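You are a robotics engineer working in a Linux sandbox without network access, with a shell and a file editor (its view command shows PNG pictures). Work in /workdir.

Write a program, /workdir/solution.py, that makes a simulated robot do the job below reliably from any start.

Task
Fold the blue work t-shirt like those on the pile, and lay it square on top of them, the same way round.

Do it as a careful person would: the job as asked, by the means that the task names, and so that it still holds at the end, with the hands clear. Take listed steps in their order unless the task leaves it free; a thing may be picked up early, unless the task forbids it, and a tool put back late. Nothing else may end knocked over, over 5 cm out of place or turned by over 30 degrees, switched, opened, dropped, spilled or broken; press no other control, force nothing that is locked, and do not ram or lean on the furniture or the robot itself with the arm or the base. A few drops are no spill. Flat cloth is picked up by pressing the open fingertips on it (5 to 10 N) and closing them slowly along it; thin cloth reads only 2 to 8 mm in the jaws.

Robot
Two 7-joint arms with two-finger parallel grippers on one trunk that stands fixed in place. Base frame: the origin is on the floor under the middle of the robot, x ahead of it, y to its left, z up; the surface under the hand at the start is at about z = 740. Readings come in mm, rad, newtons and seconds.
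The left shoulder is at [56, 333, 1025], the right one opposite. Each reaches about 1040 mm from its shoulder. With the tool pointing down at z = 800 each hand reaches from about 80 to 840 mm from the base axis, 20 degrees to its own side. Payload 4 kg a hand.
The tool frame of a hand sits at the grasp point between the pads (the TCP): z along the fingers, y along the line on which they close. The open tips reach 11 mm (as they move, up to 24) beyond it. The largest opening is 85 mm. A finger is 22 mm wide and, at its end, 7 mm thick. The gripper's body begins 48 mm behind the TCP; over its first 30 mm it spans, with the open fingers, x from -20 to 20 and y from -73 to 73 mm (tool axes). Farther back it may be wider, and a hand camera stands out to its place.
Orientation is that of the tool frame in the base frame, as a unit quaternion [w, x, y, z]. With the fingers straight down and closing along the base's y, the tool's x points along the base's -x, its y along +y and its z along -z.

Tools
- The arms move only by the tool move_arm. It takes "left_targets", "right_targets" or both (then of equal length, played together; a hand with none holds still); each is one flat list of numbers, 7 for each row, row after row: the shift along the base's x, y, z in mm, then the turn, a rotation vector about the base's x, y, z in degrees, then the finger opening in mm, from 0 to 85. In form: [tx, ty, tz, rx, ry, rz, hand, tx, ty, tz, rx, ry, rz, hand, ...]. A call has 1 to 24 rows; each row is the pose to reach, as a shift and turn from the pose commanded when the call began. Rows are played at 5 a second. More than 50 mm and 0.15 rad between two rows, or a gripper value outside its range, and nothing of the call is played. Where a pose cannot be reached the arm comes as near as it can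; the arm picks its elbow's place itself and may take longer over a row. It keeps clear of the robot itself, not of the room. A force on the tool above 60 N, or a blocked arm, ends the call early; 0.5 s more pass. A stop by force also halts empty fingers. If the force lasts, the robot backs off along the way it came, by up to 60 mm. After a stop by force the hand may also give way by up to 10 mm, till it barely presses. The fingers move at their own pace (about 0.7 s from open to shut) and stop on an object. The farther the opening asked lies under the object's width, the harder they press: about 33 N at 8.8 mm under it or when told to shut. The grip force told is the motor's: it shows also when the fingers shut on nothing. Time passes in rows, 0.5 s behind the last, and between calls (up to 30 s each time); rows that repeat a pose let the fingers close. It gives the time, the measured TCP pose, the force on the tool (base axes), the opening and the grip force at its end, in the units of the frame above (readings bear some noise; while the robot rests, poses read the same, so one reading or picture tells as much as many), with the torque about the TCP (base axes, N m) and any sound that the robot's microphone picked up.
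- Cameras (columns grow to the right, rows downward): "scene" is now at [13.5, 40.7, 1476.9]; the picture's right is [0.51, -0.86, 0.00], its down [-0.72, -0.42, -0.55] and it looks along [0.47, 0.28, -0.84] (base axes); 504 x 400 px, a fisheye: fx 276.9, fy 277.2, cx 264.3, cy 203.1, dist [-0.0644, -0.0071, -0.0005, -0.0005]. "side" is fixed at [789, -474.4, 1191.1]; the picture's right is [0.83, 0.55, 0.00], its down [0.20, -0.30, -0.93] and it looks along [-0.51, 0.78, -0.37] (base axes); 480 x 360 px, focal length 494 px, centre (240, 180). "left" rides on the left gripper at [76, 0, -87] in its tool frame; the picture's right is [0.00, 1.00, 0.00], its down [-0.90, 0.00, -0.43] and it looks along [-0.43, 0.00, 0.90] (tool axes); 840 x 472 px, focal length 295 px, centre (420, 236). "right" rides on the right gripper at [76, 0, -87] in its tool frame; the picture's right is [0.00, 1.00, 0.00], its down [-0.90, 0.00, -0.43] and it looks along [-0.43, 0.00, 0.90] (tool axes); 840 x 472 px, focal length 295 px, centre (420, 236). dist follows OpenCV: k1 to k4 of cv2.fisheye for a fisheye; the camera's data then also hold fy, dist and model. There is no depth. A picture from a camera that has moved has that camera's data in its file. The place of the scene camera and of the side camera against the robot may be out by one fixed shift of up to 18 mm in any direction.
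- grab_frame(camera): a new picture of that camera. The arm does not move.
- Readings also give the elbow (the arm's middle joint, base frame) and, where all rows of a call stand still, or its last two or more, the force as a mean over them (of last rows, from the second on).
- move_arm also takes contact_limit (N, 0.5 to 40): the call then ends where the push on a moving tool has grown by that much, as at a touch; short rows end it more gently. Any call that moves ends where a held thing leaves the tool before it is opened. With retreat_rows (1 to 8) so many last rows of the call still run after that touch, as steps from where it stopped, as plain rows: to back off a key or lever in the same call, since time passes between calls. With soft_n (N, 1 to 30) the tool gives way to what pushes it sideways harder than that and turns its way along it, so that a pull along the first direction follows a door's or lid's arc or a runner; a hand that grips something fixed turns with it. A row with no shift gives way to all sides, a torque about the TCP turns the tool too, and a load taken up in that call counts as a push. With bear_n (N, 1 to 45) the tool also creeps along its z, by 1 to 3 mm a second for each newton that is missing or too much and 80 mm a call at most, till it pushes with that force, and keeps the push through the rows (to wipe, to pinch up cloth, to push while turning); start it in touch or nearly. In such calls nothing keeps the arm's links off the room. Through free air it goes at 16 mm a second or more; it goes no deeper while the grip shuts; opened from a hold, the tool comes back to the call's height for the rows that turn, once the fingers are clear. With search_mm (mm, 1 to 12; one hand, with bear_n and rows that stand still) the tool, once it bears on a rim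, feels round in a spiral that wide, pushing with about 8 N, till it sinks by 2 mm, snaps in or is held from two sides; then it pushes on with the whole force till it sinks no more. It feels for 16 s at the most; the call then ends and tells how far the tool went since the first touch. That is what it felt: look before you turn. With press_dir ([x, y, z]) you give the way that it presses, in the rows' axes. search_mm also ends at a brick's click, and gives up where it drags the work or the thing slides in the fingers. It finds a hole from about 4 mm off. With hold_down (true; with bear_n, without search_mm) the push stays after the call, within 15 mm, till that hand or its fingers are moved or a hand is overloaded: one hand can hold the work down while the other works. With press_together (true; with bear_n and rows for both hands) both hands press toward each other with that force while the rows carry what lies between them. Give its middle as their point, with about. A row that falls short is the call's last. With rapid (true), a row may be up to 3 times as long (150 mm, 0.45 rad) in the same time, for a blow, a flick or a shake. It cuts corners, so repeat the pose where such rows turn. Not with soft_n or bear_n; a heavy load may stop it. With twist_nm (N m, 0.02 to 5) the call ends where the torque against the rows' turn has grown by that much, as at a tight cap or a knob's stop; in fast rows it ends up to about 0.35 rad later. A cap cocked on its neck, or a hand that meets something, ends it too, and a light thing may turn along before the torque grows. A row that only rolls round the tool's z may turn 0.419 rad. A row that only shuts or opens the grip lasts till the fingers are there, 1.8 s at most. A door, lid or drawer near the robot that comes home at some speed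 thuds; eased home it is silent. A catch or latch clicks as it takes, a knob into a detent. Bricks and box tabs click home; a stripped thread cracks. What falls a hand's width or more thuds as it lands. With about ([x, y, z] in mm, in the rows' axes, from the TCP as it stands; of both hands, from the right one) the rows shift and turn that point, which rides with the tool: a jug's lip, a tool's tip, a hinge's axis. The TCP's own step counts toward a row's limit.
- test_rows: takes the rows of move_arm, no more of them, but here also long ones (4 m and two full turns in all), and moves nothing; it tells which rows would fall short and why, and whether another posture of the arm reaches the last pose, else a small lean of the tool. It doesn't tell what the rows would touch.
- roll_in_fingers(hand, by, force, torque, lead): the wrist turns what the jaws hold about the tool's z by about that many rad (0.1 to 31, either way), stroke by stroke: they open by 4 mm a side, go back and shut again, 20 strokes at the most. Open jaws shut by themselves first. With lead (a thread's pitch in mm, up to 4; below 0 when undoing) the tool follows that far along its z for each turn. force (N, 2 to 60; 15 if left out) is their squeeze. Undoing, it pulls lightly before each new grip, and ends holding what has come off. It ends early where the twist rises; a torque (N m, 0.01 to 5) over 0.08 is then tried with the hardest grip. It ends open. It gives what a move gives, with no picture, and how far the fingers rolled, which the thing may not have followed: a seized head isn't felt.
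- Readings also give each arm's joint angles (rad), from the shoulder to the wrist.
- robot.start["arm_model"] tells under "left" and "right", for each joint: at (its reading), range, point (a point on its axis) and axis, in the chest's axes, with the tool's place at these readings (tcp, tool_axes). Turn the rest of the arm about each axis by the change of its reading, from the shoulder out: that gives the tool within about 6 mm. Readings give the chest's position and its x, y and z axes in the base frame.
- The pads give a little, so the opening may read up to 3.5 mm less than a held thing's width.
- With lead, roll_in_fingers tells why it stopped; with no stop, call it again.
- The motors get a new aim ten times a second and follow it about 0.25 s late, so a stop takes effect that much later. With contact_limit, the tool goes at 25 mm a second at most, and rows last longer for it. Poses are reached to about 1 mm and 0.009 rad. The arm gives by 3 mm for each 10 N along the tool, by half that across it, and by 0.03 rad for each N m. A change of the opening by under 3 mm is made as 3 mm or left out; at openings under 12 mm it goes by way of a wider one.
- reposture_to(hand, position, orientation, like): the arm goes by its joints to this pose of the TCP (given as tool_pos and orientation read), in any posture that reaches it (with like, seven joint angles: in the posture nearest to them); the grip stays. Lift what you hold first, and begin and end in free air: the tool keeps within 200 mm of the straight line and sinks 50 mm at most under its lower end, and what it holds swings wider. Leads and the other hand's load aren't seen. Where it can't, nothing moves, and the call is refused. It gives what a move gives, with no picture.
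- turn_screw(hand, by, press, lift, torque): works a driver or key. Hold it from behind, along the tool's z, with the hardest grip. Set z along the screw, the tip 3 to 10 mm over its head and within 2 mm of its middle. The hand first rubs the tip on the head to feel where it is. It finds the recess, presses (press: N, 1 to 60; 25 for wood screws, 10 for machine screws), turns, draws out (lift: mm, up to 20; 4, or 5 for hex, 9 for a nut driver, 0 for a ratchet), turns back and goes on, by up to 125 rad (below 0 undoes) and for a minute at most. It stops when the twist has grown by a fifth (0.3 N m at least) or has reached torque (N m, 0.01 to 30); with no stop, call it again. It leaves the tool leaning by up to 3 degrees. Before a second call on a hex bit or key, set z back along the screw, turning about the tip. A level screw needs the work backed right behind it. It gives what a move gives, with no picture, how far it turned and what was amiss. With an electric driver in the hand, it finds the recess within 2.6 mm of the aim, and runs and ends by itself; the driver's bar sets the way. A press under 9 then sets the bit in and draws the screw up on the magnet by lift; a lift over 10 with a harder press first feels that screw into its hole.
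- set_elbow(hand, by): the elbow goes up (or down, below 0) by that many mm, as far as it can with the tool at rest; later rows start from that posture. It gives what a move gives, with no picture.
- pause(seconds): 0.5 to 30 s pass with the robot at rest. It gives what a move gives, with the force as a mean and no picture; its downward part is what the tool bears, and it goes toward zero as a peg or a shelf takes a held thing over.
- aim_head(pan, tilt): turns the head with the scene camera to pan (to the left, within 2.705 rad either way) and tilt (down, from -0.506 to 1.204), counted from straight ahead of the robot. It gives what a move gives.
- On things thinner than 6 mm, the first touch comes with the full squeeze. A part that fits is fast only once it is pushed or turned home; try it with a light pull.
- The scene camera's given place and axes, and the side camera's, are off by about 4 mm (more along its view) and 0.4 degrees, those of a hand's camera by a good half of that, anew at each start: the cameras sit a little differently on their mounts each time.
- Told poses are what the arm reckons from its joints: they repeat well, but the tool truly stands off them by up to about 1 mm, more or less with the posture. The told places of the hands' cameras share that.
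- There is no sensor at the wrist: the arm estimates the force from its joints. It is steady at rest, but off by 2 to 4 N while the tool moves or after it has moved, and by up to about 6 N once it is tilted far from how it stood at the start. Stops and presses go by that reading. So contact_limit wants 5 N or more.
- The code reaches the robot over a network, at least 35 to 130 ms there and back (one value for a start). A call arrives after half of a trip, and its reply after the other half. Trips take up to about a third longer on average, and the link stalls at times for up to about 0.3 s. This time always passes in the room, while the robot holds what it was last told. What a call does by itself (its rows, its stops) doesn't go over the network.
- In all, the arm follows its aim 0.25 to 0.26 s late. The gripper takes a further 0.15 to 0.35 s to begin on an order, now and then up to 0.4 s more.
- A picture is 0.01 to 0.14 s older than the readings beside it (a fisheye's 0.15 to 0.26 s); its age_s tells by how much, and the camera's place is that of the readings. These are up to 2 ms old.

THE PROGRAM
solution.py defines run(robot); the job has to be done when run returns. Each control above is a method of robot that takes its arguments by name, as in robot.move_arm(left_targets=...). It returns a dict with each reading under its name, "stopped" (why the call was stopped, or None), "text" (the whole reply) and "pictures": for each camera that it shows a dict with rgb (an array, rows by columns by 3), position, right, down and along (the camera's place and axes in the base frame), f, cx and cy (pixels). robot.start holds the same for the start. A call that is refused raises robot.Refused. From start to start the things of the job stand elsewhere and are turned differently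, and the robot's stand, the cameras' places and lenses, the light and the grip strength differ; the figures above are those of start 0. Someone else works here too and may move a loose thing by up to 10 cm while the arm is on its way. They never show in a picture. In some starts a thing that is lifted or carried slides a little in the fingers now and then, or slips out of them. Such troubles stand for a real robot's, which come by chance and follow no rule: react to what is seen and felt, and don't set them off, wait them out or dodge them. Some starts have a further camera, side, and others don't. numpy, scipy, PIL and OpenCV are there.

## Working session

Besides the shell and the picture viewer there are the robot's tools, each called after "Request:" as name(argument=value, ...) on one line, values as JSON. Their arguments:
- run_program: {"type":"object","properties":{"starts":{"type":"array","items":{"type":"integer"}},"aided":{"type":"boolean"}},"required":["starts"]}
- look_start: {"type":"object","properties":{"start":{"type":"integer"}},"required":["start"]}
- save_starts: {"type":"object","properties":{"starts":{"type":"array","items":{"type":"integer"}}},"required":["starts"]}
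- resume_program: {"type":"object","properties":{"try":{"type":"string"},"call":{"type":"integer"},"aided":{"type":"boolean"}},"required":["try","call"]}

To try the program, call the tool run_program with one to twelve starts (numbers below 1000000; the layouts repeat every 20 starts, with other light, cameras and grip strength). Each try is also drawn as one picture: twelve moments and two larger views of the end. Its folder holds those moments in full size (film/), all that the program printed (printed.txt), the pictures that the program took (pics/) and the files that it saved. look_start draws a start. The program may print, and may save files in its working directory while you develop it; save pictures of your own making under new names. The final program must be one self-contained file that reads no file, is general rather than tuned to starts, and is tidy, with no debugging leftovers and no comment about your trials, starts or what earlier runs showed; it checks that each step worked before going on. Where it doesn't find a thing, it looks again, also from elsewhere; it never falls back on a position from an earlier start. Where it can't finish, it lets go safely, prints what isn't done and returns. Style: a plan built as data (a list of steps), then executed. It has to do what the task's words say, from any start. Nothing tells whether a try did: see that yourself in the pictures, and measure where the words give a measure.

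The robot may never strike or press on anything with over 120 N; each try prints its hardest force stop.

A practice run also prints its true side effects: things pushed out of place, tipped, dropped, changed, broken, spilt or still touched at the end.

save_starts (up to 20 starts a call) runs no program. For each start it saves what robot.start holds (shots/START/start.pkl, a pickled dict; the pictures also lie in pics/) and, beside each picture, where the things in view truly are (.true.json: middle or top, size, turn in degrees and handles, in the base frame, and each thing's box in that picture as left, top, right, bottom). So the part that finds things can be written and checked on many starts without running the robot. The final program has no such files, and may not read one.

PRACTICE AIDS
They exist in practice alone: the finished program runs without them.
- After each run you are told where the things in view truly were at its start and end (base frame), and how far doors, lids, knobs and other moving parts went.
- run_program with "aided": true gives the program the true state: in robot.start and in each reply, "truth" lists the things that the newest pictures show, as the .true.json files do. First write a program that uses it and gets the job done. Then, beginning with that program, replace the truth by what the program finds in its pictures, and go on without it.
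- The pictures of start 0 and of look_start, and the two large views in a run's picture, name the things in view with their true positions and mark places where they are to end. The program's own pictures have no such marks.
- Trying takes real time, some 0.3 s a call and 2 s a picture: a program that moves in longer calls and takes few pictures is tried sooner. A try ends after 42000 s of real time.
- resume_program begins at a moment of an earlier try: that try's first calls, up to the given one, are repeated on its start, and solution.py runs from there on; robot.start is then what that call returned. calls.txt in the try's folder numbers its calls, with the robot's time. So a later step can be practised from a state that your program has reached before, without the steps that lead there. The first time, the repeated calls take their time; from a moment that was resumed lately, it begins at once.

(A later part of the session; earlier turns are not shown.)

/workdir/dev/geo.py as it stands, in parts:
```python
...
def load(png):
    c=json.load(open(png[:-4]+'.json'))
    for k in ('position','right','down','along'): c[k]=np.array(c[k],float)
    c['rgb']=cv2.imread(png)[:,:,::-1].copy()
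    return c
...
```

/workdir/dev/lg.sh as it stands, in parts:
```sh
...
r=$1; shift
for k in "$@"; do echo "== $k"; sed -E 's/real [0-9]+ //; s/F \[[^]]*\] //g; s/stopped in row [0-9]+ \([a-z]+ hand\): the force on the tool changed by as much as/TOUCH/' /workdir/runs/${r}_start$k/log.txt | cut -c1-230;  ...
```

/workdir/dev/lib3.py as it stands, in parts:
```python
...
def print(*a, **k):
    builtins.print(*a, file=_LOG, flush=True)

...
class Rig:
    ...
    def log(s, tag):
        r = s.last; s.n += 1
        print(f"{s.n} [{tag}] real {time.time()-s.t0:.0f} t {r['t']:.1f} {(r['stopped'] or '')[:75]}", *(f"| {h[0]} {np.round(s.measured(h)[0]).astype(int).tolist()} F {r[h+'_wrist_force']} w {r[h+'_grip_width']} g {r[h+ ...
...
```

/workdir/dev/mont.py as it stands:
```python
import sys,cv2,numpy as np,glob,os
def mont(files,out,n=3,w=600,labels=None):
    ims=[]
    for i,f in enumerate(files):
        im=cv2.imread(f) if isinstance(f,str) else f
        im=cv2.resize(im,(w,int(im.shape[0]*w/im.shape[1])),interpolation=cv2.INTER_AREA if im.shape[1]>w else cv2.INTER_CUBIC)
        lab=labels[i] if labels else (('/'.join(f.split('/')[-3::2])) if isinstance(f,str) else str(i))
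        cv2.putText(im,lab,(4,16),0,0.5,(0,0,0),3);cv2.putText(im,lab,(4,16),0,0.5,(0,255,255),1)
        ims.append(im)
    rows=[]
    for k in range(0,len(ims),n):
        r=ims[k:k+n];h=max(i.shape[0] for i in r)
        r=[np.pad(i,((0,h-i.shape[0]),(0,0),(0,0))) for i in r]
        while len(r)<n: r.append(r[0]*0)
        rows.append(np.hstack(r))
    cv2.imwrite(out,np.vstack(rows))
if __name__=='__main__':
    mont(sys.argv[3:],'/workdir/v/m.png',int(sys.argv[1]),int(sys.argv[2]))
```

View /workdir/v/m.png

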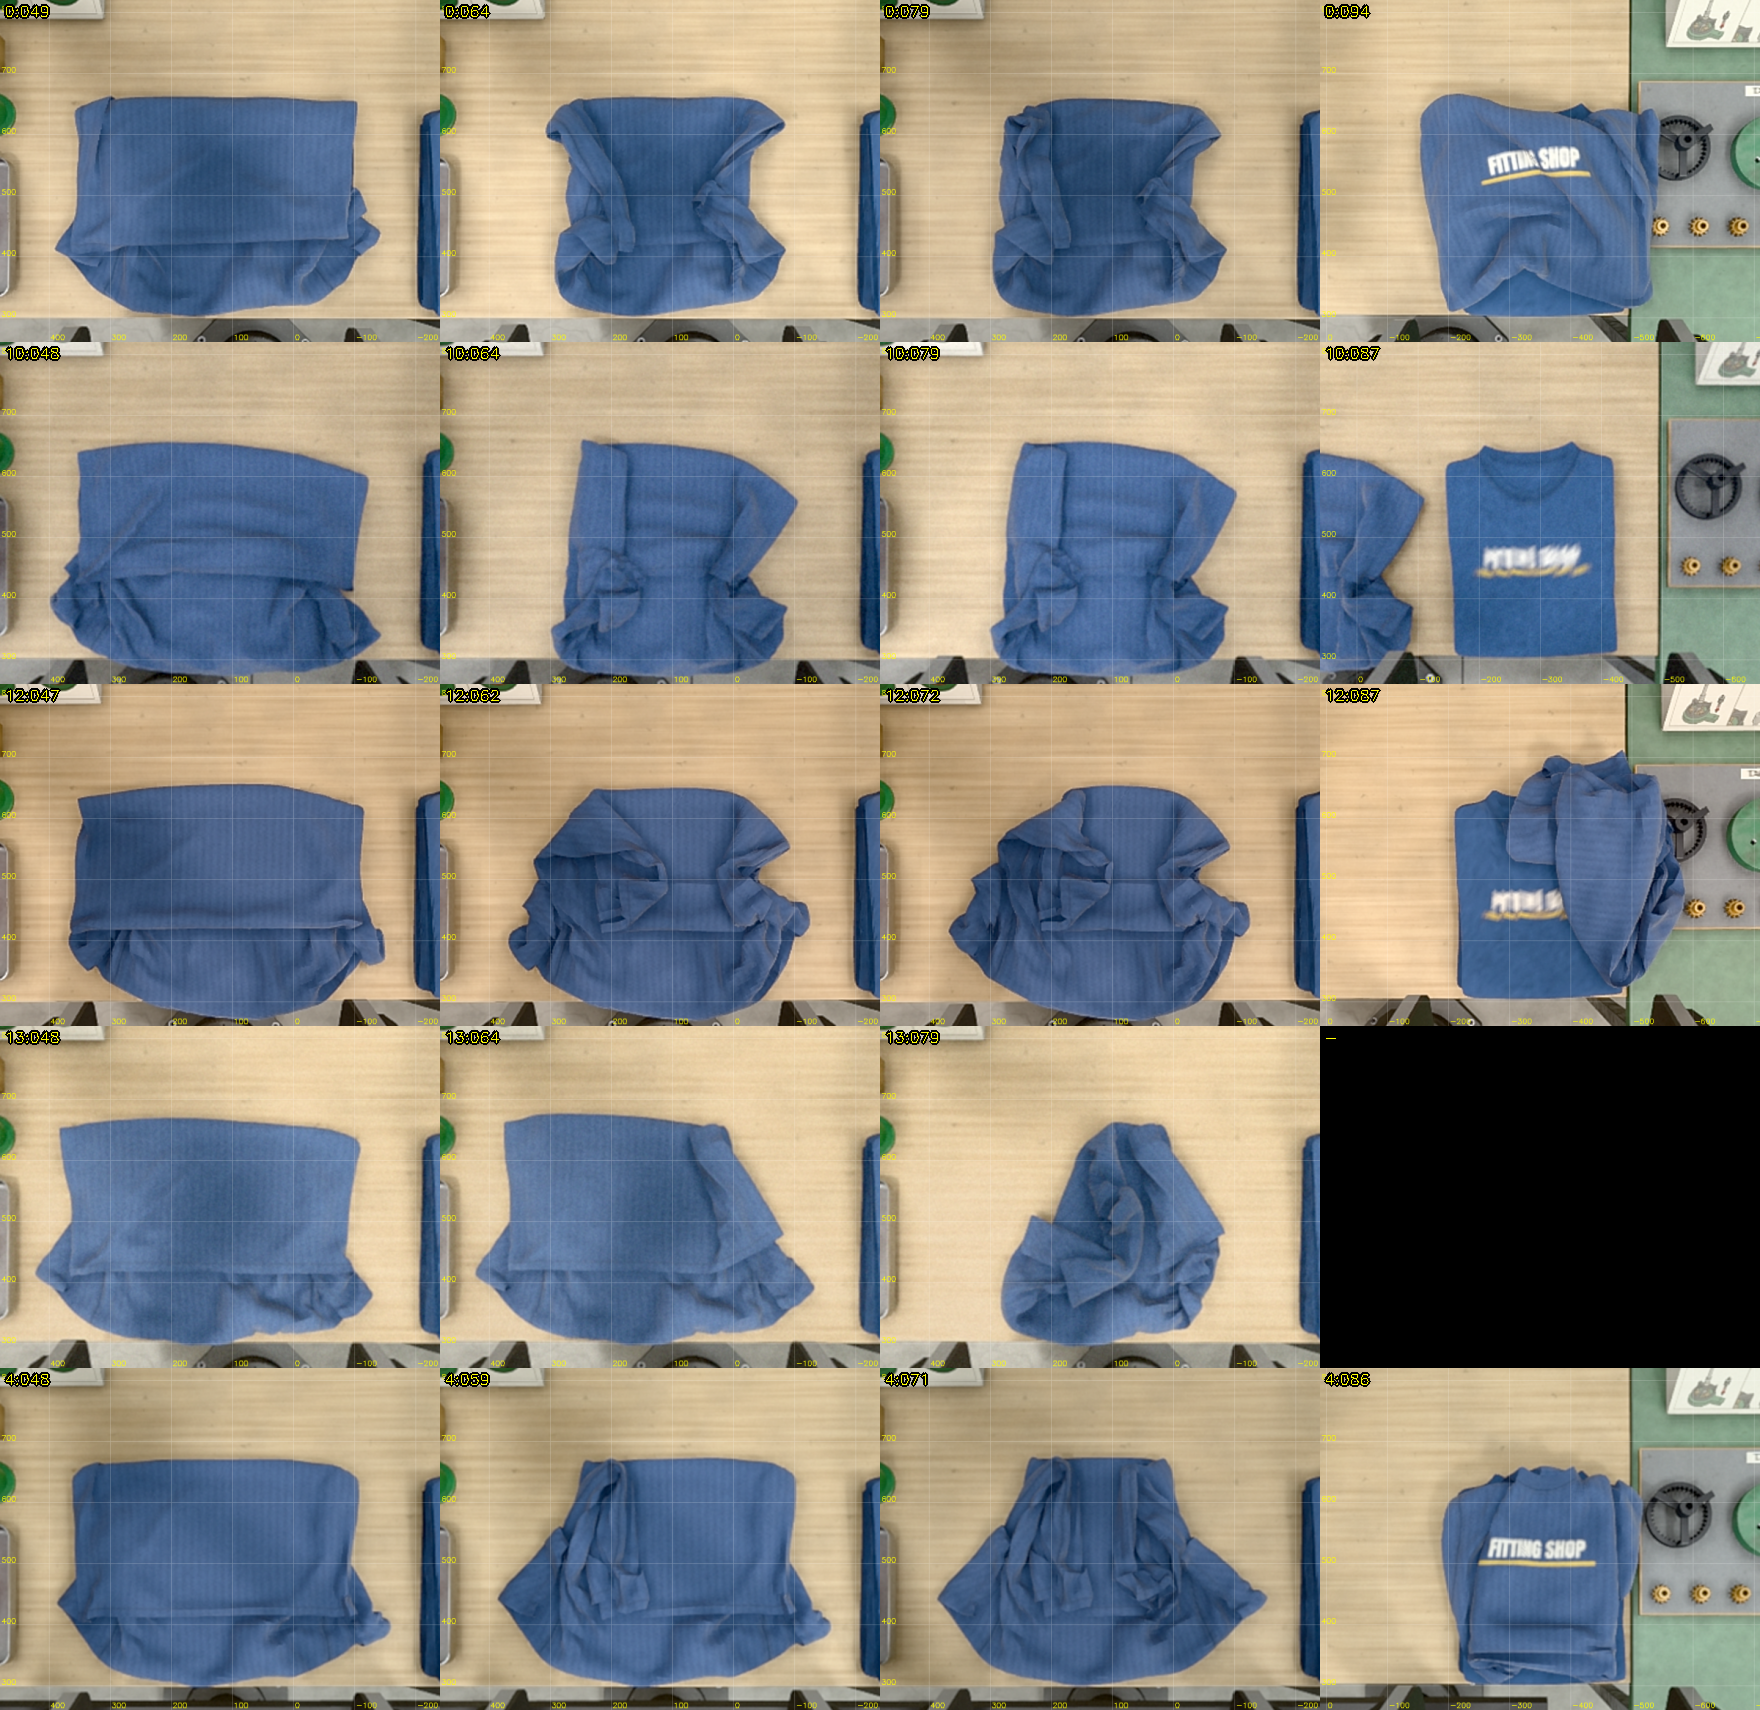

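```bash
cd /workdir; for r in 009 010 011 012; do echo == $r; grep -E "fingers|carry|touch|down" runs/${r}_start4/log.txt | sed -E 's/real [0-9]+ //; s/stopped in row [0-9]+ \([a-z]+ hand\): the force on the tool changed by as much as/TOUCH/' | cut -c1-200; done; for k in 3 5 8 10 11 12 13 17; do echo == $k; grep -B2 -m1 -E "^\[carry" runs/007_start$k/log.txt | cut -d'|' -f1,3; done; cat dev/e7.py dev/e8.py | head -90
```

```text
== 009
[down] t 123.4  | l [300, 301, 1097] F [0.5, -0.1, -0.3] w 32.0 g 0.1 | r [530, -70, 780] F [-0.1, 2.4, -1.1] w 50.1 g 0.1
[fingers] t 124.1  | l [300, 301, 1097] F [0.6, -0.1, -0.1] w 32.0 g 0.0 | r [530, -70, 777] F [-0.4, 1.9, -0.9] w 50.1 g 0.0
[fingers] t 125.7  | l [300, 301, 1097] F [0.5, -0.2, -0.4] w 32.0 g 0.0 | r [530, -70, 776] F [-0.2, 1.6, -1.0] w 0.0 g 27.2
[carry] t 127.5  | l [300, 301, 1097] F [0.5, -0.2, -0.3] w 32.0 g 0.0 | r [650, -70, 1000] F [0.4, 1.3, -1.0] w 0.0 g 27.5
[carry] t 132.9  | l [300, 301, 1097] F [0.0, 1.6, 0.4] w 32.0 g 0.0 | r [553, -372, 1189] F [-2.9, 2.5, -0.1] w 0.0 g 27.6
[carry] t 135.0  | l [300, 301, 1097] F [0.6, 0.5, 0.5] w 32.0 g 0.1 | r [520, -452, 1190] F [-0.5, 0.8, 0.2] w 0.0 g 26.8
[fingers] t 140.9  | l [300, 301, 1097] F [0.7, 0.4, 1.1] w 32.0 g 0.0 | r [220, -452, 815] F [-0.8, -0.3, -1.5] w 45.2 g 0.0
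== 010
[down] t 123.2  | l [300, 301, 1097] F [0.2, 0.1, 0.4] w 32.0 g 0.1 | r [531, -69, 789] F [-1.4, 1.4, -0.1] w 50.1 g 0.0
[touch] t 125.1 TOUCH  | l [300, 301, 1097] F [0.4, 0.0, 0.3] w 32.0 g 0.1 | r [531, -69, 765] F [-0.8, 3.2, 1.1] w 50.4 g 0.0
[fingers] t 126.7  | l [300, 301, 1097] F [0.3, -0.2, 0.3] w 32.0 g 0.0 | r [532, -68, 768] F [0.0, 3.0, 5.8] w 3.6 g 34.1
[carry] t 128.4  | l [300, 301, 1097] F [0.5, -0.8, 0.6] w 32.0 g 0.1 | r [648, -71, 996] F [-1.4, 1.6, -1.9] w 3.6 g 33.4
[carry] t 133.8  | l [300, 301, 1097] F [0.8, -0.5, 0.5] w 32.0 g 0.1 | r [552, -373, 1184] F [-1.6, 0.9, 0.4] w 3.2 g 34.2
[carry] t 136.0  | l [300, 301, 1097] F [0.3, -0.4, 0.7] w 32.0 g 0.1 | r [519, -453, 1186] F [-0.9, 1.9, -1.7] w 3.2 g 33.3
[fingers] t 142.8  | l [300, 301, 1097] F [0.3, -0.5, 0.4] w 32.0 g 0.1 | r [221, -454, 814] F [0.3, 0.2, -0.2] w 44.9 g 0.0
== 011
[touch] t 122.7 TOUCH  | l [300, 301, 1097] F [0.1, 0.1, 0.0] w 32.0 g 0.1 | r [551, -79, 756] F [-1.5, 1.7, 2.3] w 85.2 g 0.2
[down] t 134.5  | l [434, 57, 787] F [0.6, 0.2, 0.9] w 51.2 g 0.1 | r [419, -100, 1228] F [-2.7, 0.3, 1.2] w 85.2 g 0.1
[touch] t 136.1 TOUCH w | l [435, 56, 773] F [-0.5, -0.4, 4.6] w 51.2 g 0.5 | r [419, -100, 1228] F [-2.4, 0.5, 0.7] w 85.2 g 0.1
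[fingers] t 138.5  | l [435, 55, 774] F [1.1, -2.4, 5.2] w 5.6 g 21.8 | r [419, -100, 1228] F [-2.4, 0.6, 0.7] w 85.2 g 0.0
[fingers] t 142.9  | l [434, 184, 776] F [0.8, 0.9, 1.5] w 40.4 g 0.0 | r [419, -100, 1228] F [-2.6, 0.7, 0.6] w 85.2 g 0.0
== 012
[down] t 120.7  | l [300, 301, 1097] F [0.9, -0.2, 0.4] w 32.0 g 0.0 | r [550, -79, 782] F [-0.3, 0.6, -0.5] w 85.2 g 0.1
[touch] t 122.9 TOUCH  | l [300, 301, 1097] F [0.9, 0.0, 0.3] w 32.0 g 0.1 | r [551, -80, 756] F [-1.0, 0.4, 1.9] w 85.2 g 0.2
[down] t 132.9  | l [281, 379, 1100] F [0.9, 1.3, 1.2] w 32.0 g 0.1 | r [462, -22, 780] F [-2.5, 2.4, 0.5] w 85.2 g 0.1
[touch] t 134.9 TOUCH  | l [281, 379, 1100] F [1.1, 1.3, 1.2] w 32.0 g 0.0 | r [463, -23, 756] F [-1.2, -0.2, 4.5] w 85.2 g 0.4
[down] t 151.6  | l [478, 184, 786] F [0.5, -0.4, 1.5] w 45.2 g 0.1 | r [656, -17, 783] F [-1.0, 0.2, 0.1] w 43.2 g 0.1
[touch] t 153.3 TOUCH w | l [478, 185, 768] F [-1.2, 0.2, 3.7] w 45.6 g 0.1 | r [656, -17, 783] F [-1.1, 0.2, 0.1] w 43.2 g 0.1
[touch] t 154.8 TOUCH  | l [478, 185, 769] F [-1.1, 0.0, 2.3] w 45.6 g 0.1 | r [656, -16, 772] F [-1.5, 1.3, 2.0] w 43.6 g 0.3
[fingers] t 156.6  | l [478, 184, 768] F [-0.2, 0.7, 5.2] w 2.0 g 30.6 | r [656, -16, 774] F [-1.8, 1.7, 5.6] w 3.2 g 34.1
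[carry] t 161.2  | l [559, -103, 1163] F [-0.5, -0.1, -0.8] w 2.0 g 29.8 | r [560, -378, 1160] F [-0.9, 0.4, -0.9] w 2.9 g 33.6
[fingers] t 168.6  | l [215, -103, 810] F [0.5, -0.3, 0.2] w 40.0 g 0.0 | r [217, -379, 813] F [-1.5, 0.2, 1.7] w 40.4 g 0.0
[down] t 177.1  | l [280, 380, 1098] F [0.5, 0.4, 0.5] w 40.0 g 0.0 | r [369, -350, 816] F [-0.8, 2.2, -1.2] w 85.2 g 0.0
[touch] t 178.7 TOUCH  | l [280, 380, 1098] F [0.9, 0.1, 0.6] w 40.0 g 0.1 | r [370, -350, 802] F [-0.5, 1.0, 1.5] w 85.2 g 1.0
== 3
[down] real 2204 t 116.8  | r [566, 199, 779] F [-0.2, 1.1, 0.7] w 60.9 g 0.1
[fingers] real 2237 t 118.1  | r [566, 199, 779] F [-0.2, 1.2, 0.6] w 0.0 g 31.1
[carry] real 2247 t 124.2  | r [620, -451, 1221] F [-1.5, 0.1, -0.7] w 0.0 g 30.7
== 5
[down] real 2307 t 127.5  | r [410, -37, 782] F [-0.2, 0.3, -0.2] w 45.2 g 0.2
[fingers] real 2445 t 133.1  | r [410, -37, 772] F [-1.1, -0.9, 6.2] w 4.8 g 7.3
[carry] real 2550 t 138.5  | r [554, -238, 1213] F [0.4, 0.7, -1.3] w 4.8 g 6.4
== 8
[down] real 2623 t 128.4  | r [512, 40, 780] F [-0.8, -1.0, -0.3] w 50.0 g 0.2
[fingers] real 2687 t 131.2  | r [514, 40, 772] F [-1.4, -1.5, 6.1] w 4.0 g 21.0
[carry] real 2790 t 136.7  | r [654, -162, 1211] F [-0.2, -0.6, -1.5] w 4.0 g 21.1
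== 10
[down] real 2302 t 115.7  | r [637, -22, 777] F [-0.5, 0.9, 0.8] w 50.4 g 0.1
[fingers] real 2395 t 118.9  | r [638, -21, 773] F [-2.1, 1.6, 6.6] w 5.9 g 19.6
[carry] real 2551 t 125.0  | r [619, -653, 1216] F [0.4, 0.2, -1.7] w 5.3 g 18.3
== 11
[down] real 2225 t 127.6  | r [558, -4, 780] F [0.0, -0.5, -2.3] w 61.1 g 0.1
[fingers] real 2256 t 129.2  | r [558, -4, 780] F [-0.4, -1.2, -0.3] w 0.0 g 27.2
[carry] real 2273 t 134.8  | r [678, -192, 1214] F [1.1, -0.3, -0.4] w 0.0 g 27.7
== 12
[down] real 2227 t 125.4  | r [603, -45, 781] F [1.2, -0.4, 0.2] w 49.7 g 0.0
[fingers] real 2330 t 128.7  | r [603, -45, 769] F [1.8, -0.7, 5.1] w 1.2 g 23.7
[carry] real 2453 t 134.1  | r [701, -247, 1213] F [1.9, 0.4, -0.1] w 1.2 g 23.5
== 13
[down] real 2484 t 116.7  | r [647, 272, 778] F [0.1, 0.8, 4.2] w 59.9 g 0.9
[fingers] real 2661 t 122.3  | r [647, 272, 774] F [-0.5, 0.8, 6.0] w 5.9 g 18.3
[carry] real 2790 t 127.7  | r [619, -352, 1214] F [-1.4, 1.3, -1.8] w 4.8 g 37.2
== 17

def run(robot):
    g = Rig(robot)
    dx, dy = -100, -100
    T = lambda x, y, z: np.array([x + dx, y + dy, z], float)
    V = lambda: view(g, T(520, 0, 1230))
    p = T(650, 20, 0)[:2]
    g.go(right=[(P(p, 900), 0, 85, 0), (P(p, 785),)])
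    g.go(right=(P(p, 740),), contact_limit=5, step=10, tag="touch")
    g.go(right=(g.pos["right"] + [-240, 0, 0],), step=15, bear_n=4, tag="slide")
    g.go(right=(g.pos["right"] + [0, 0, 100],))
    t = V()
    c = np.array(t["centre"][:2])
    p = c + [-10, 135]
    pinch(g, {"left": (p, 0)}, 50, 740, top=10)
    g.go(left=(P(p + [0, 130], 772),), step=20, tag="drag")
    release(g, ["left"], 40)
    view(g, T(430, 0, 1230), park=T(380, 480, 1100))

def run(robot):
    g = Rig(robot)
    dx, dy = -100, -100
    T = lambda x, y, z: np.array([x + dx, y + dy, z], float)
    V = lambda y=0: view(g, T(430, y, 1230), park=T(380, 480, 1100))
    press(g, "right", T(650, 20, 0), 0)
    g.go(right=(g.pos["right"] + [-220, 60, 0],), step=20, bear_n=4, tag="slide")
    rise(g, "right")
    t = V()
    c = np.array(t["centre"][:2])
    press(g, "right", c, 90)
    g.go(right=(None, -90), turn=0.14, bear_n=5, tag="twist")
    rise(g, "right")
    t = V()
    c = np.array(t["centre"][:2]); N = np.array(t["neck"][:2]); u = unit(c - N); l = np.array([-u[1], u[0]])
    e = N + u * 312
    a, b = e + l * 135, e - l * 135
    ang = np.degrees(np.arctan2(u[1], u[0]))
    pinch(g, {"left": (a, 90 + ang), "right": (b, -90 + ang)}, 44, 740, top=8)
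    yc = -140
    path = [(660, yc, 1165), (690, yc, 1150), (680, yc, 1125), (600, yc, 1065), (380, yc, 870), (315, yc, 812)]
    g.go(left=[(P(a - u * 20, 850),), (P(a - u * 100, 1000),), (P(a - u * 130, 1150),), (T(660, yc + 137, 1165), 90)], right=[(P(b - u * 20, 850),), (P(b - u * 100, 1000),), (P(b - u * 130, 1150),), (T(660, yc - 137, 1165), -90)], hold=3, tag="carry")
    g.pic("scene"); g.pic("side")
    g.go(left=[(T(x, y + 137, z),) for x, y, z in path[1:]], right=[(T(x, y - 137, z),) for x, y, z in path[1:]], step=35, tag="lay")
    release(g, HANDS, 40)
    t = V(-200)
    c = np.array(t["centre"][:2])
    press(g, "right", [c[0], T(0, -250, 0)[1]], 90, 779)
    g.go(right=(g.pos["right"] + [0, -205, 0],), step=20, bear_n=4, tag="slide")
    rise(g, "right")
    V(-300)
```

```bash
cd /workdir; ls runs/009_start4/pics runs/010_start4/pics runs/011_start4/pics runs/012_start4/pics | grep png; python3 dev/mont.py 4 450 runs/009_start4/pics/*.png runs/010_start4/pics/*.png runs/014_start4/pics/0[78]*.png
```

```text
063_scene.png
065_right.png
071_scene.png
075_scene.png
076_side.png
082_right.png
064_scene.png
066_right.png
072_scene.png
076_scene.png
077_side.png
083_right.png
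064_scene.png
071_right.png
081_right.png
064_scene.png
071_right.png
079_right.png
087_scene.png
088_side.png
094_right.png
101_right.png
```

View /workdir/v/m.png

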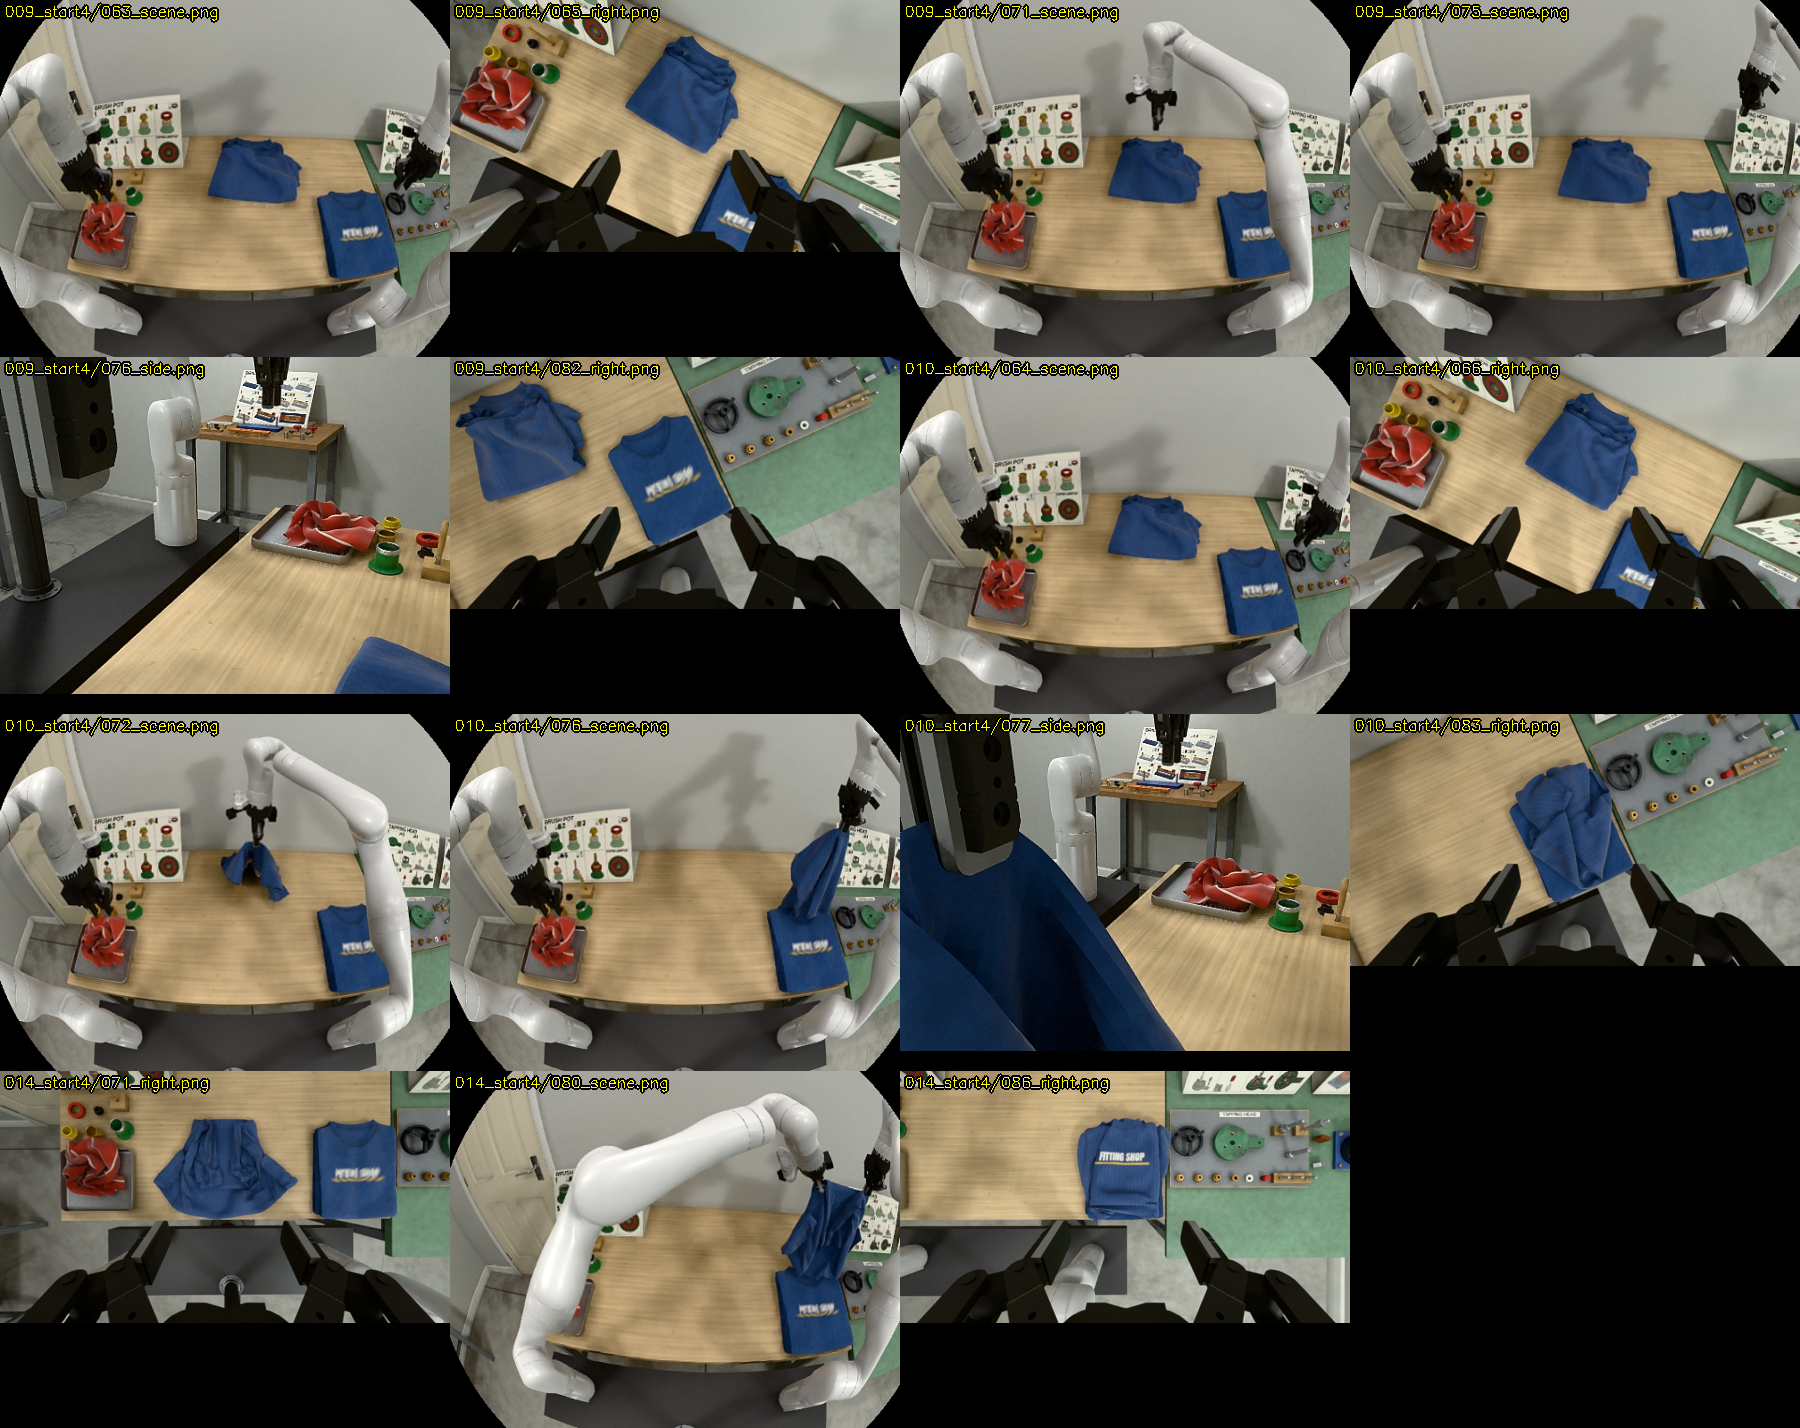

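```bash
cd /workdir; python3 dev/mont.py 3 620 runs/012_start4/pics/0{71,79,87,88,94}*.png runs/012_start4/pics/101*.png
```

```text
(no output)
```

View /workdir/v/m.png

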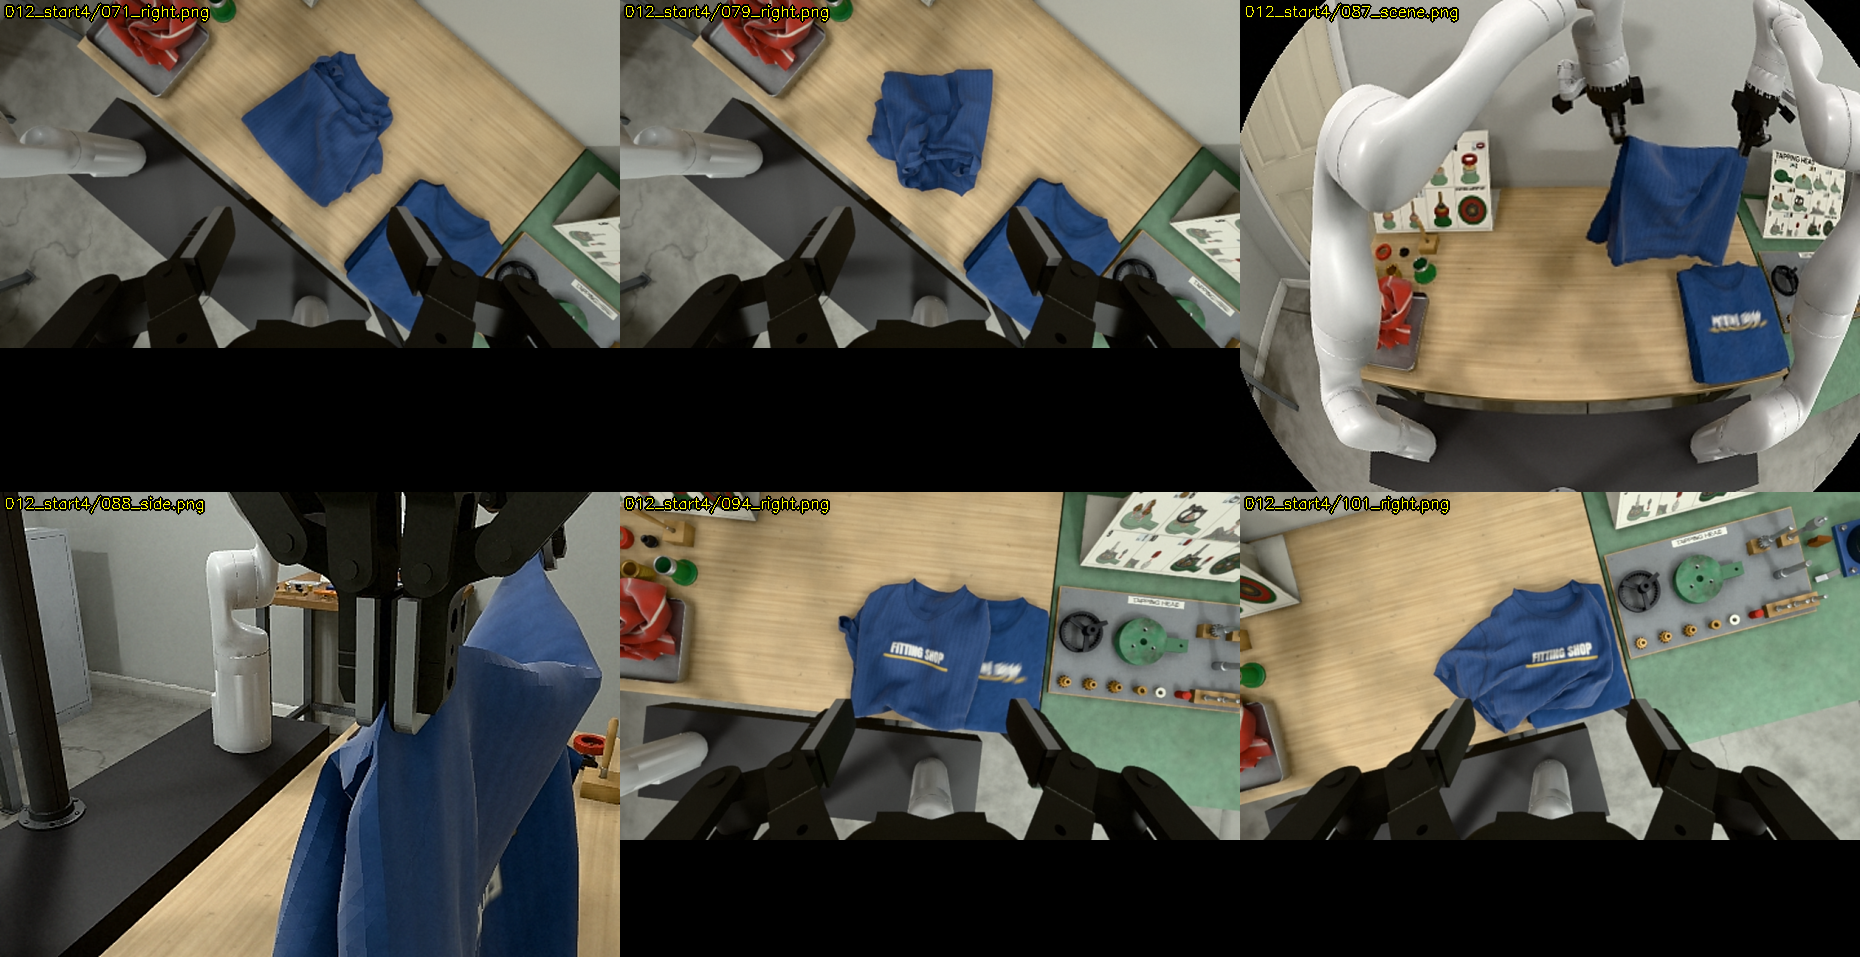

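```bash
cd /workdir; python3 - <<'E'
import re
for k in (0,):
    pr,pt=0,0
    for l in open(f'runs/014_start{k}/log.txt'):
        m=re.match(r'(\d+) \[(\w+)\] real (\d+) t ([\d.]+)',l)
        if m:
            r,t=int(m[3]),float(m[4]); print(f"{m[1]}:{m[2]} {t-pt:.1f}s/{r-pr}",end=' | '); pr,pt=r,t
print()
pr,pt=0,0
for l in open(f'runs/015_start4/log.txt'):
    m=re.match(r'(\d+) \[(\w+)\] real (\d+) t ([\d.]+)',l)
    if m:
        r,t=int(m[3]),float(m[4]); print(f"{m[1]}:{m[2]} {t-pt:.1f}s/{r-pr}",end=' | '); pr,pt=r,t
E
python3 - <<'E'
import json,pickle,numpy as np
for k in range(20):
    s=pickle.load(open(f'/workdir/shots/{k}/start.pkl','rb'))
    T=json.load(open(f'/workdir/shots/{k}/pics/000_scene.true.json'))['things']
    print(k,np.round(s['left_tool_pos']),np.round(s['right_tool_pos']),np.round(s['left_joint angles'],1),np.round(s['right_joint angles'],1),s.get('head pan, tilt'),[(t['centre'],t['yaw']) for t in T if 'folded' in t['name']], list(s['pictures']))
print(s.keys())
E
```

```text
2:post 9.4s/7 | 3:post 9.2s/7 | 4:view 2.9s/3 | 6:down 5.2s/60 | 7:touch 1.5s/59 | 8:touch 1.6s/66 | 9:fingers 2.1s/115 | 10:wheel 4.7s/279 | 11:fingers 1.4s/71 | 12:change 3.5s/65 | 14:down 5.5s/34 | 15:touch 1.3s/69 | 16:touch 1.4s/65 | 17:fingers 5.5s/343 | 18:part 5.1s/279 | 19:lay1 6.2s/273 | 20:lay1 2.5s/118 | 21:fingers 1.3s/59 | 22:view 4.2s/91 | 24:down 4.6s/43 | 25:touch 1.3s/46 | 26:touch 1.3s/48 | 27:fingers 5.5s/220 | 28:lift 4.2s/144 | 30:zlay 5.6s/181 | 31:zlay 2.0s/90 | 32:fingers 1.4s/45 | 33:up 1.1s/27 | 34:view 2.8s/2 | 36:down 4.6s/56 | 37:touch 1.3s/52 | 38:touch 1.1s/50 | 39:fingers 2.5s/172 | 40:fold 3.0s/151 | 41:fingers 1.4s/68 | 42:up 1.7s/86 | 43:fold 3.0s/111 | 44:fingers 1.1s/40 | 45:up 1.8s/52 | 46:view 2.8s/4 | 48:down 4.5s/25 | 49:touch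 1.3s/54 | 50:touch 1.5s/54 | 51:fingers 2.0s/55 | 52:fold 1.7s/42 | 53:fingers 2.1s/49 | 54:up 1.8s/28 | 55:fold 2.4s/34 | 56:fingers 1.3s/21 | 57:up 1.8s/17 | 58:view 3.5s/2 | 60:down 4.8s/17 | 61:touch 1.8s/30 | 62:touch 1.9s/30 | 63:fingers 2.2s/37 | 64:carry 6.1s/81 | 65:carry 1.0s/8 | 67:lay 3.9s/51 | 68:fingers 1.3s/17 | 69:up 1.8s/12 | 70:view 4.2s/2 | 
1:down 121.3s/3 | 2:touch 2.1s/48 | 3:slide 2.5s/94 | 4:go 1.9s/45 | 5:view 2.4s/2 | 7:down 5.4s/28 | 8:touch 1.9s/80 | 9:touch 1.8s/78 | 10:spin 3.0s/141 | 11:up 1.1s/43 | 12:view 4.5s/16 | 14:down 5.4s/22 | 15:touch 2.0s/73 | 16:touch 1.9s/67 | 17:spin 2.4s/137 | 18:up 0.7s/32 | 19:view 1.1s/21 | 0 [ 437.  323. 1096.] [ 438. -140. 1084.] [-0.9  0.6 -1.6  1.5  0.6  1.6  2.5] [-0.   0.4 -0.7  1.4  0.2  1.5  2.5] [0.529, 0.993] [([481.0, -352.0, 769.0], -89.0), ([498.0, -347.0, 749.0], -91.0)] ['scene', 'right', 'left', 'side']
1 [ 451.  -90. 1061.] [ 420. -466. 1119.] [ 0.8  0.7  0.1  0.9 -0.   1.6  2.3] [ 0.5  0.3  1.1  1.5 -0.2  1.6 -2.5] [-0.782, 0.538] [] ['scene', 'right', 'left', 'side']
2 [ 513.  179. 1047.] [ 485. -245. 1057.] [-0.1  0.5 -0.7  1.3  0.3  1.4  2.6] [-0.5  0.5 -1.1  1.4  0.5  1.5  2.5] [-0.237, 0.977] [([431.0, -502.0, 769.0], -89.0), ([448.0, -497.0, 749.0], -91.0)] ['scene', 'right', 'left', 'side']
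3 [ 500.  211. 1016.] [ 514. -177. 1043.] [-0.4  0.7 -1.3  1.5  0.7  1.5  2.3] [-0.1  0.5 -0.7  1.3  0.3  1.4  2.5] [-0.068, 1.026] [([481.0, -452.0, 769.0], -89.0), ([498.0, -447.0, 749.0], -91.0)] ['scene', 'right', 'left', 'side']
4 [ 415.  198. 1083.] [ 429. -166. 1060.] [-0.5  0.3 -1.1  1.5  0.3  1.5  2.5] [-0.2  0.3 -0.8  1.5  0.2  1.4  2.5] [-0.599, 0.881] [([381.0, -452.0, 769.0], -89.0), ([398.0, -447.0, 749.0], -91.0)] ['scene', 'right', 'left', 'side']
5 [ 439.  135. 1089.] [ 416. -194. 1117.] [ 0.1  0.3 -0.6  1.4  0.2  1.5  2.5] [-0.3  0.3 -0.9  1.4  0.2  1.5  2.6] [-0.103, 0.75] [([381.0, -452.0, 769.0], -89.0), ([398.0, -447.0, 749.0], -91.0)] ['scene', 'right', 'left', 'side']
6 [ 454.  -66. 1117.] [ 453. -601. 1059.] [ 0.8  0.6  0.   0.7 -0.   1.8  2.4] [-0.3  0.4  0.6  1.3 -0.2  1.5 -2.3] [-0.597, 0.517] [([431.0, -802.0, 769.0], -89.0), ([448.0, -797.0, 749.0], -91.0)] ['scene', 'right', 'left', 'side']
7 [ 454.  -74. 1088.] [ 400. -483. 1094.] [ 0.9  0.6  0.2  0.8 -0.1  1.7  2.4] [ 0.2  0.2  0.7  1.6 -0.1  1.5 -2.6] [-0.267, 0.96] [([431.0, -702.0, 769.0], -89.0), ([448.0, -697.0, 749.0], -91.0)] ['scene', 'right', 'left', 'side']
8 [ 478.  258. 1073.] [ 454.  -75. 1053.] [-0.6  0.6 -1.4  1.4  0.6  1.6  2.4] [ 0.4  0.4 -0.3  1.3  0.1  1.4  2.5] [0.255, 1.038] [([481.0, -352.0, 769.0], -89.0), ([498.0, -347.0, 749.0], -91.0)] ['scene', 'right', 'left', 'side']
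9 [ 490.  235. 1019.] [ 472. -269. 1056.] [-0.1  0.4 -0.5  1.5  0.2  1.3  2.7] [-0.6  0.6 -1.3  1.5  0.6  1.5  2.5] [0.693, 1.201] [([381.0, -452.0, 769.0], -89.0), ([398.0, -447.0, 749.0], -91.0)] ['scene', 'right', 'left', 'side']
10 [ 376.  -14. 1043.] [ 476. -397. 1108.] [ 0.6  0.4 -0.4  1.4  0.2  1.4  2.2] [ 0.6  0.4  1.3  1.4 -0.4  1.6 -2.6] [-0.202, 0.834] [([481.0, -652.0, 769.0], -89.0), ([498.0, -647.0, 749.0], -91.0)] ['scene', 'right', 'left', 'side']
11 [ 472.  269. 1029.] [ 524. -143. 1030.] [-0.2  0.3 -0.4  1.6  0.1  1.3  2.9] [ 0.   0.6 -0.7  1.3  0.3  1.4  2.5] [-0.401, 1.154] [([481.0, -352.0, 769.0], -89.0), ([498.0, -347.0, 749.0], -91.0)] ['scene', 'right', 'left', 'side']
12 [ 415.  198. 1080.] [ 435. -148. 1101.] [-0.2  0.2 -0.7  1.6  0.1  1.4  2.6] [ 0.   0.3 -0.6  1.4  0.2  1.5  2.5] [0.075, 0.981] [] ['scene', 'right', 'left', 'side']
13 [ 481.  253. 1052.] [ 446. -114. 1108.] [-0.6  0.6 -1.4  1.5  0.6  1.5  2.4] [ 0.3  0.3 -0.4  1.3  0.1  1.6  2.5] [0.258, 0.99] [([481.0, -352.0, 769.0], -89.0), ([498.0, -347.0, 749.0], -91.0)] ['scene', 'right', 'left', 'side']
14 [ 516.  171. 1013.] [ 435. -148. 1069.] [-0.1  0.5 -0.7  1.4  0.4  1.4  2.5] [-0.   0.3 -0.7  1.5  0.2  1.4  2.5] [0.419, 0.717] [([381.0, -452.0, 769.0], -89.0), ([398.0, -447.0, 749.0], -91.0)] ['scene', 'right', 'left', 'side']
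15 [ 542.  -33. 1063.] [ 468. -590. 1018.] [ 0.7  0.8  0.1  0.7 -0.   1.7  2.5] [-0.2  0.5  0.5  1.4 -0.2  1.3 -2.4] [-0.705, 0.672] [([531.0, -902.0, 769.0], -89.0), ([548.0, -897.0, 749.0], -91.0)] ['scene', 'right', 'left', 'side']
16 [ 442.  127. 1060.] [ 428. -169. 1098.] [ 0.   0.4 -0.7  1.4  0.2  1.4  2.4] [-0.2  0.3 -0.8  1.4  0.2  1.5  2.5] [0.454, 0.623] [([381.0, -452.0, 769.0], -89.0), ([398.0, -447.0, 749.0], -91.0)] ['scene', 'right', 'left', 'side']
17 [ 474.  266. 1053.] [ 434. -154. 1059.] [-0.6  0.6 -1.3  1.5  0.6  1.5  2.4] [-0.   0.3 -0.6  1.5  0.2  1.4  2.5] [0.082, 0.979] [([481.0, -352.0, 769.0], -89.0), ([498.0, -347.0, 749.0], -91.0)] ['scene', 'right', 'left', 'side']
18 [ 453.  -78. 1094.] [ 412. -472. 1066.] [ 0.7  0.7 -0.2  0.8  0.1  1.7  2.3] [ 0.3  0.2  0.9  1.6 -0.2  1.4 -2.6] [-1.0, 0.967] [([381.0, -752.0, 769.0], -89.0), ([398.0, -747.0, 749.0], -91.0)] ['scene', 'right', 'left', 'side']
19 [ 454.  -67. 1094.] [ 492. -545. 1057.] [ 0.8  0.6  0.2  0.8 -0.1  1.7  2.4] [ 0.   0.5  0.8  1.3 -0.3  1.5 -2.4] [-0.677, 0.813] [([381.0, -802.0, 769.0], -89.0), ([398.0, -797.0, 749.0], -91.0)] ['scene', 'right', 'left', 'side']
dict_keys(['stopped', 'text', 't', 'left_tool_pos', 'left_orientation', 'left_wrist_force', 'left_moment', 'left_grip_width', 'left_finger_force', 'left_joint angles', 'left_elbow', 'right_tool_pos', 'right_orientation', 'right_wrist_force', 'right_moment', 'right_grip_width', 'right_finger_force', 'right_joint angles', 'right_elbow', 'chest position', 'chest axes', 'head pan, tilt', 'pictures', 'arm_model'])
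```

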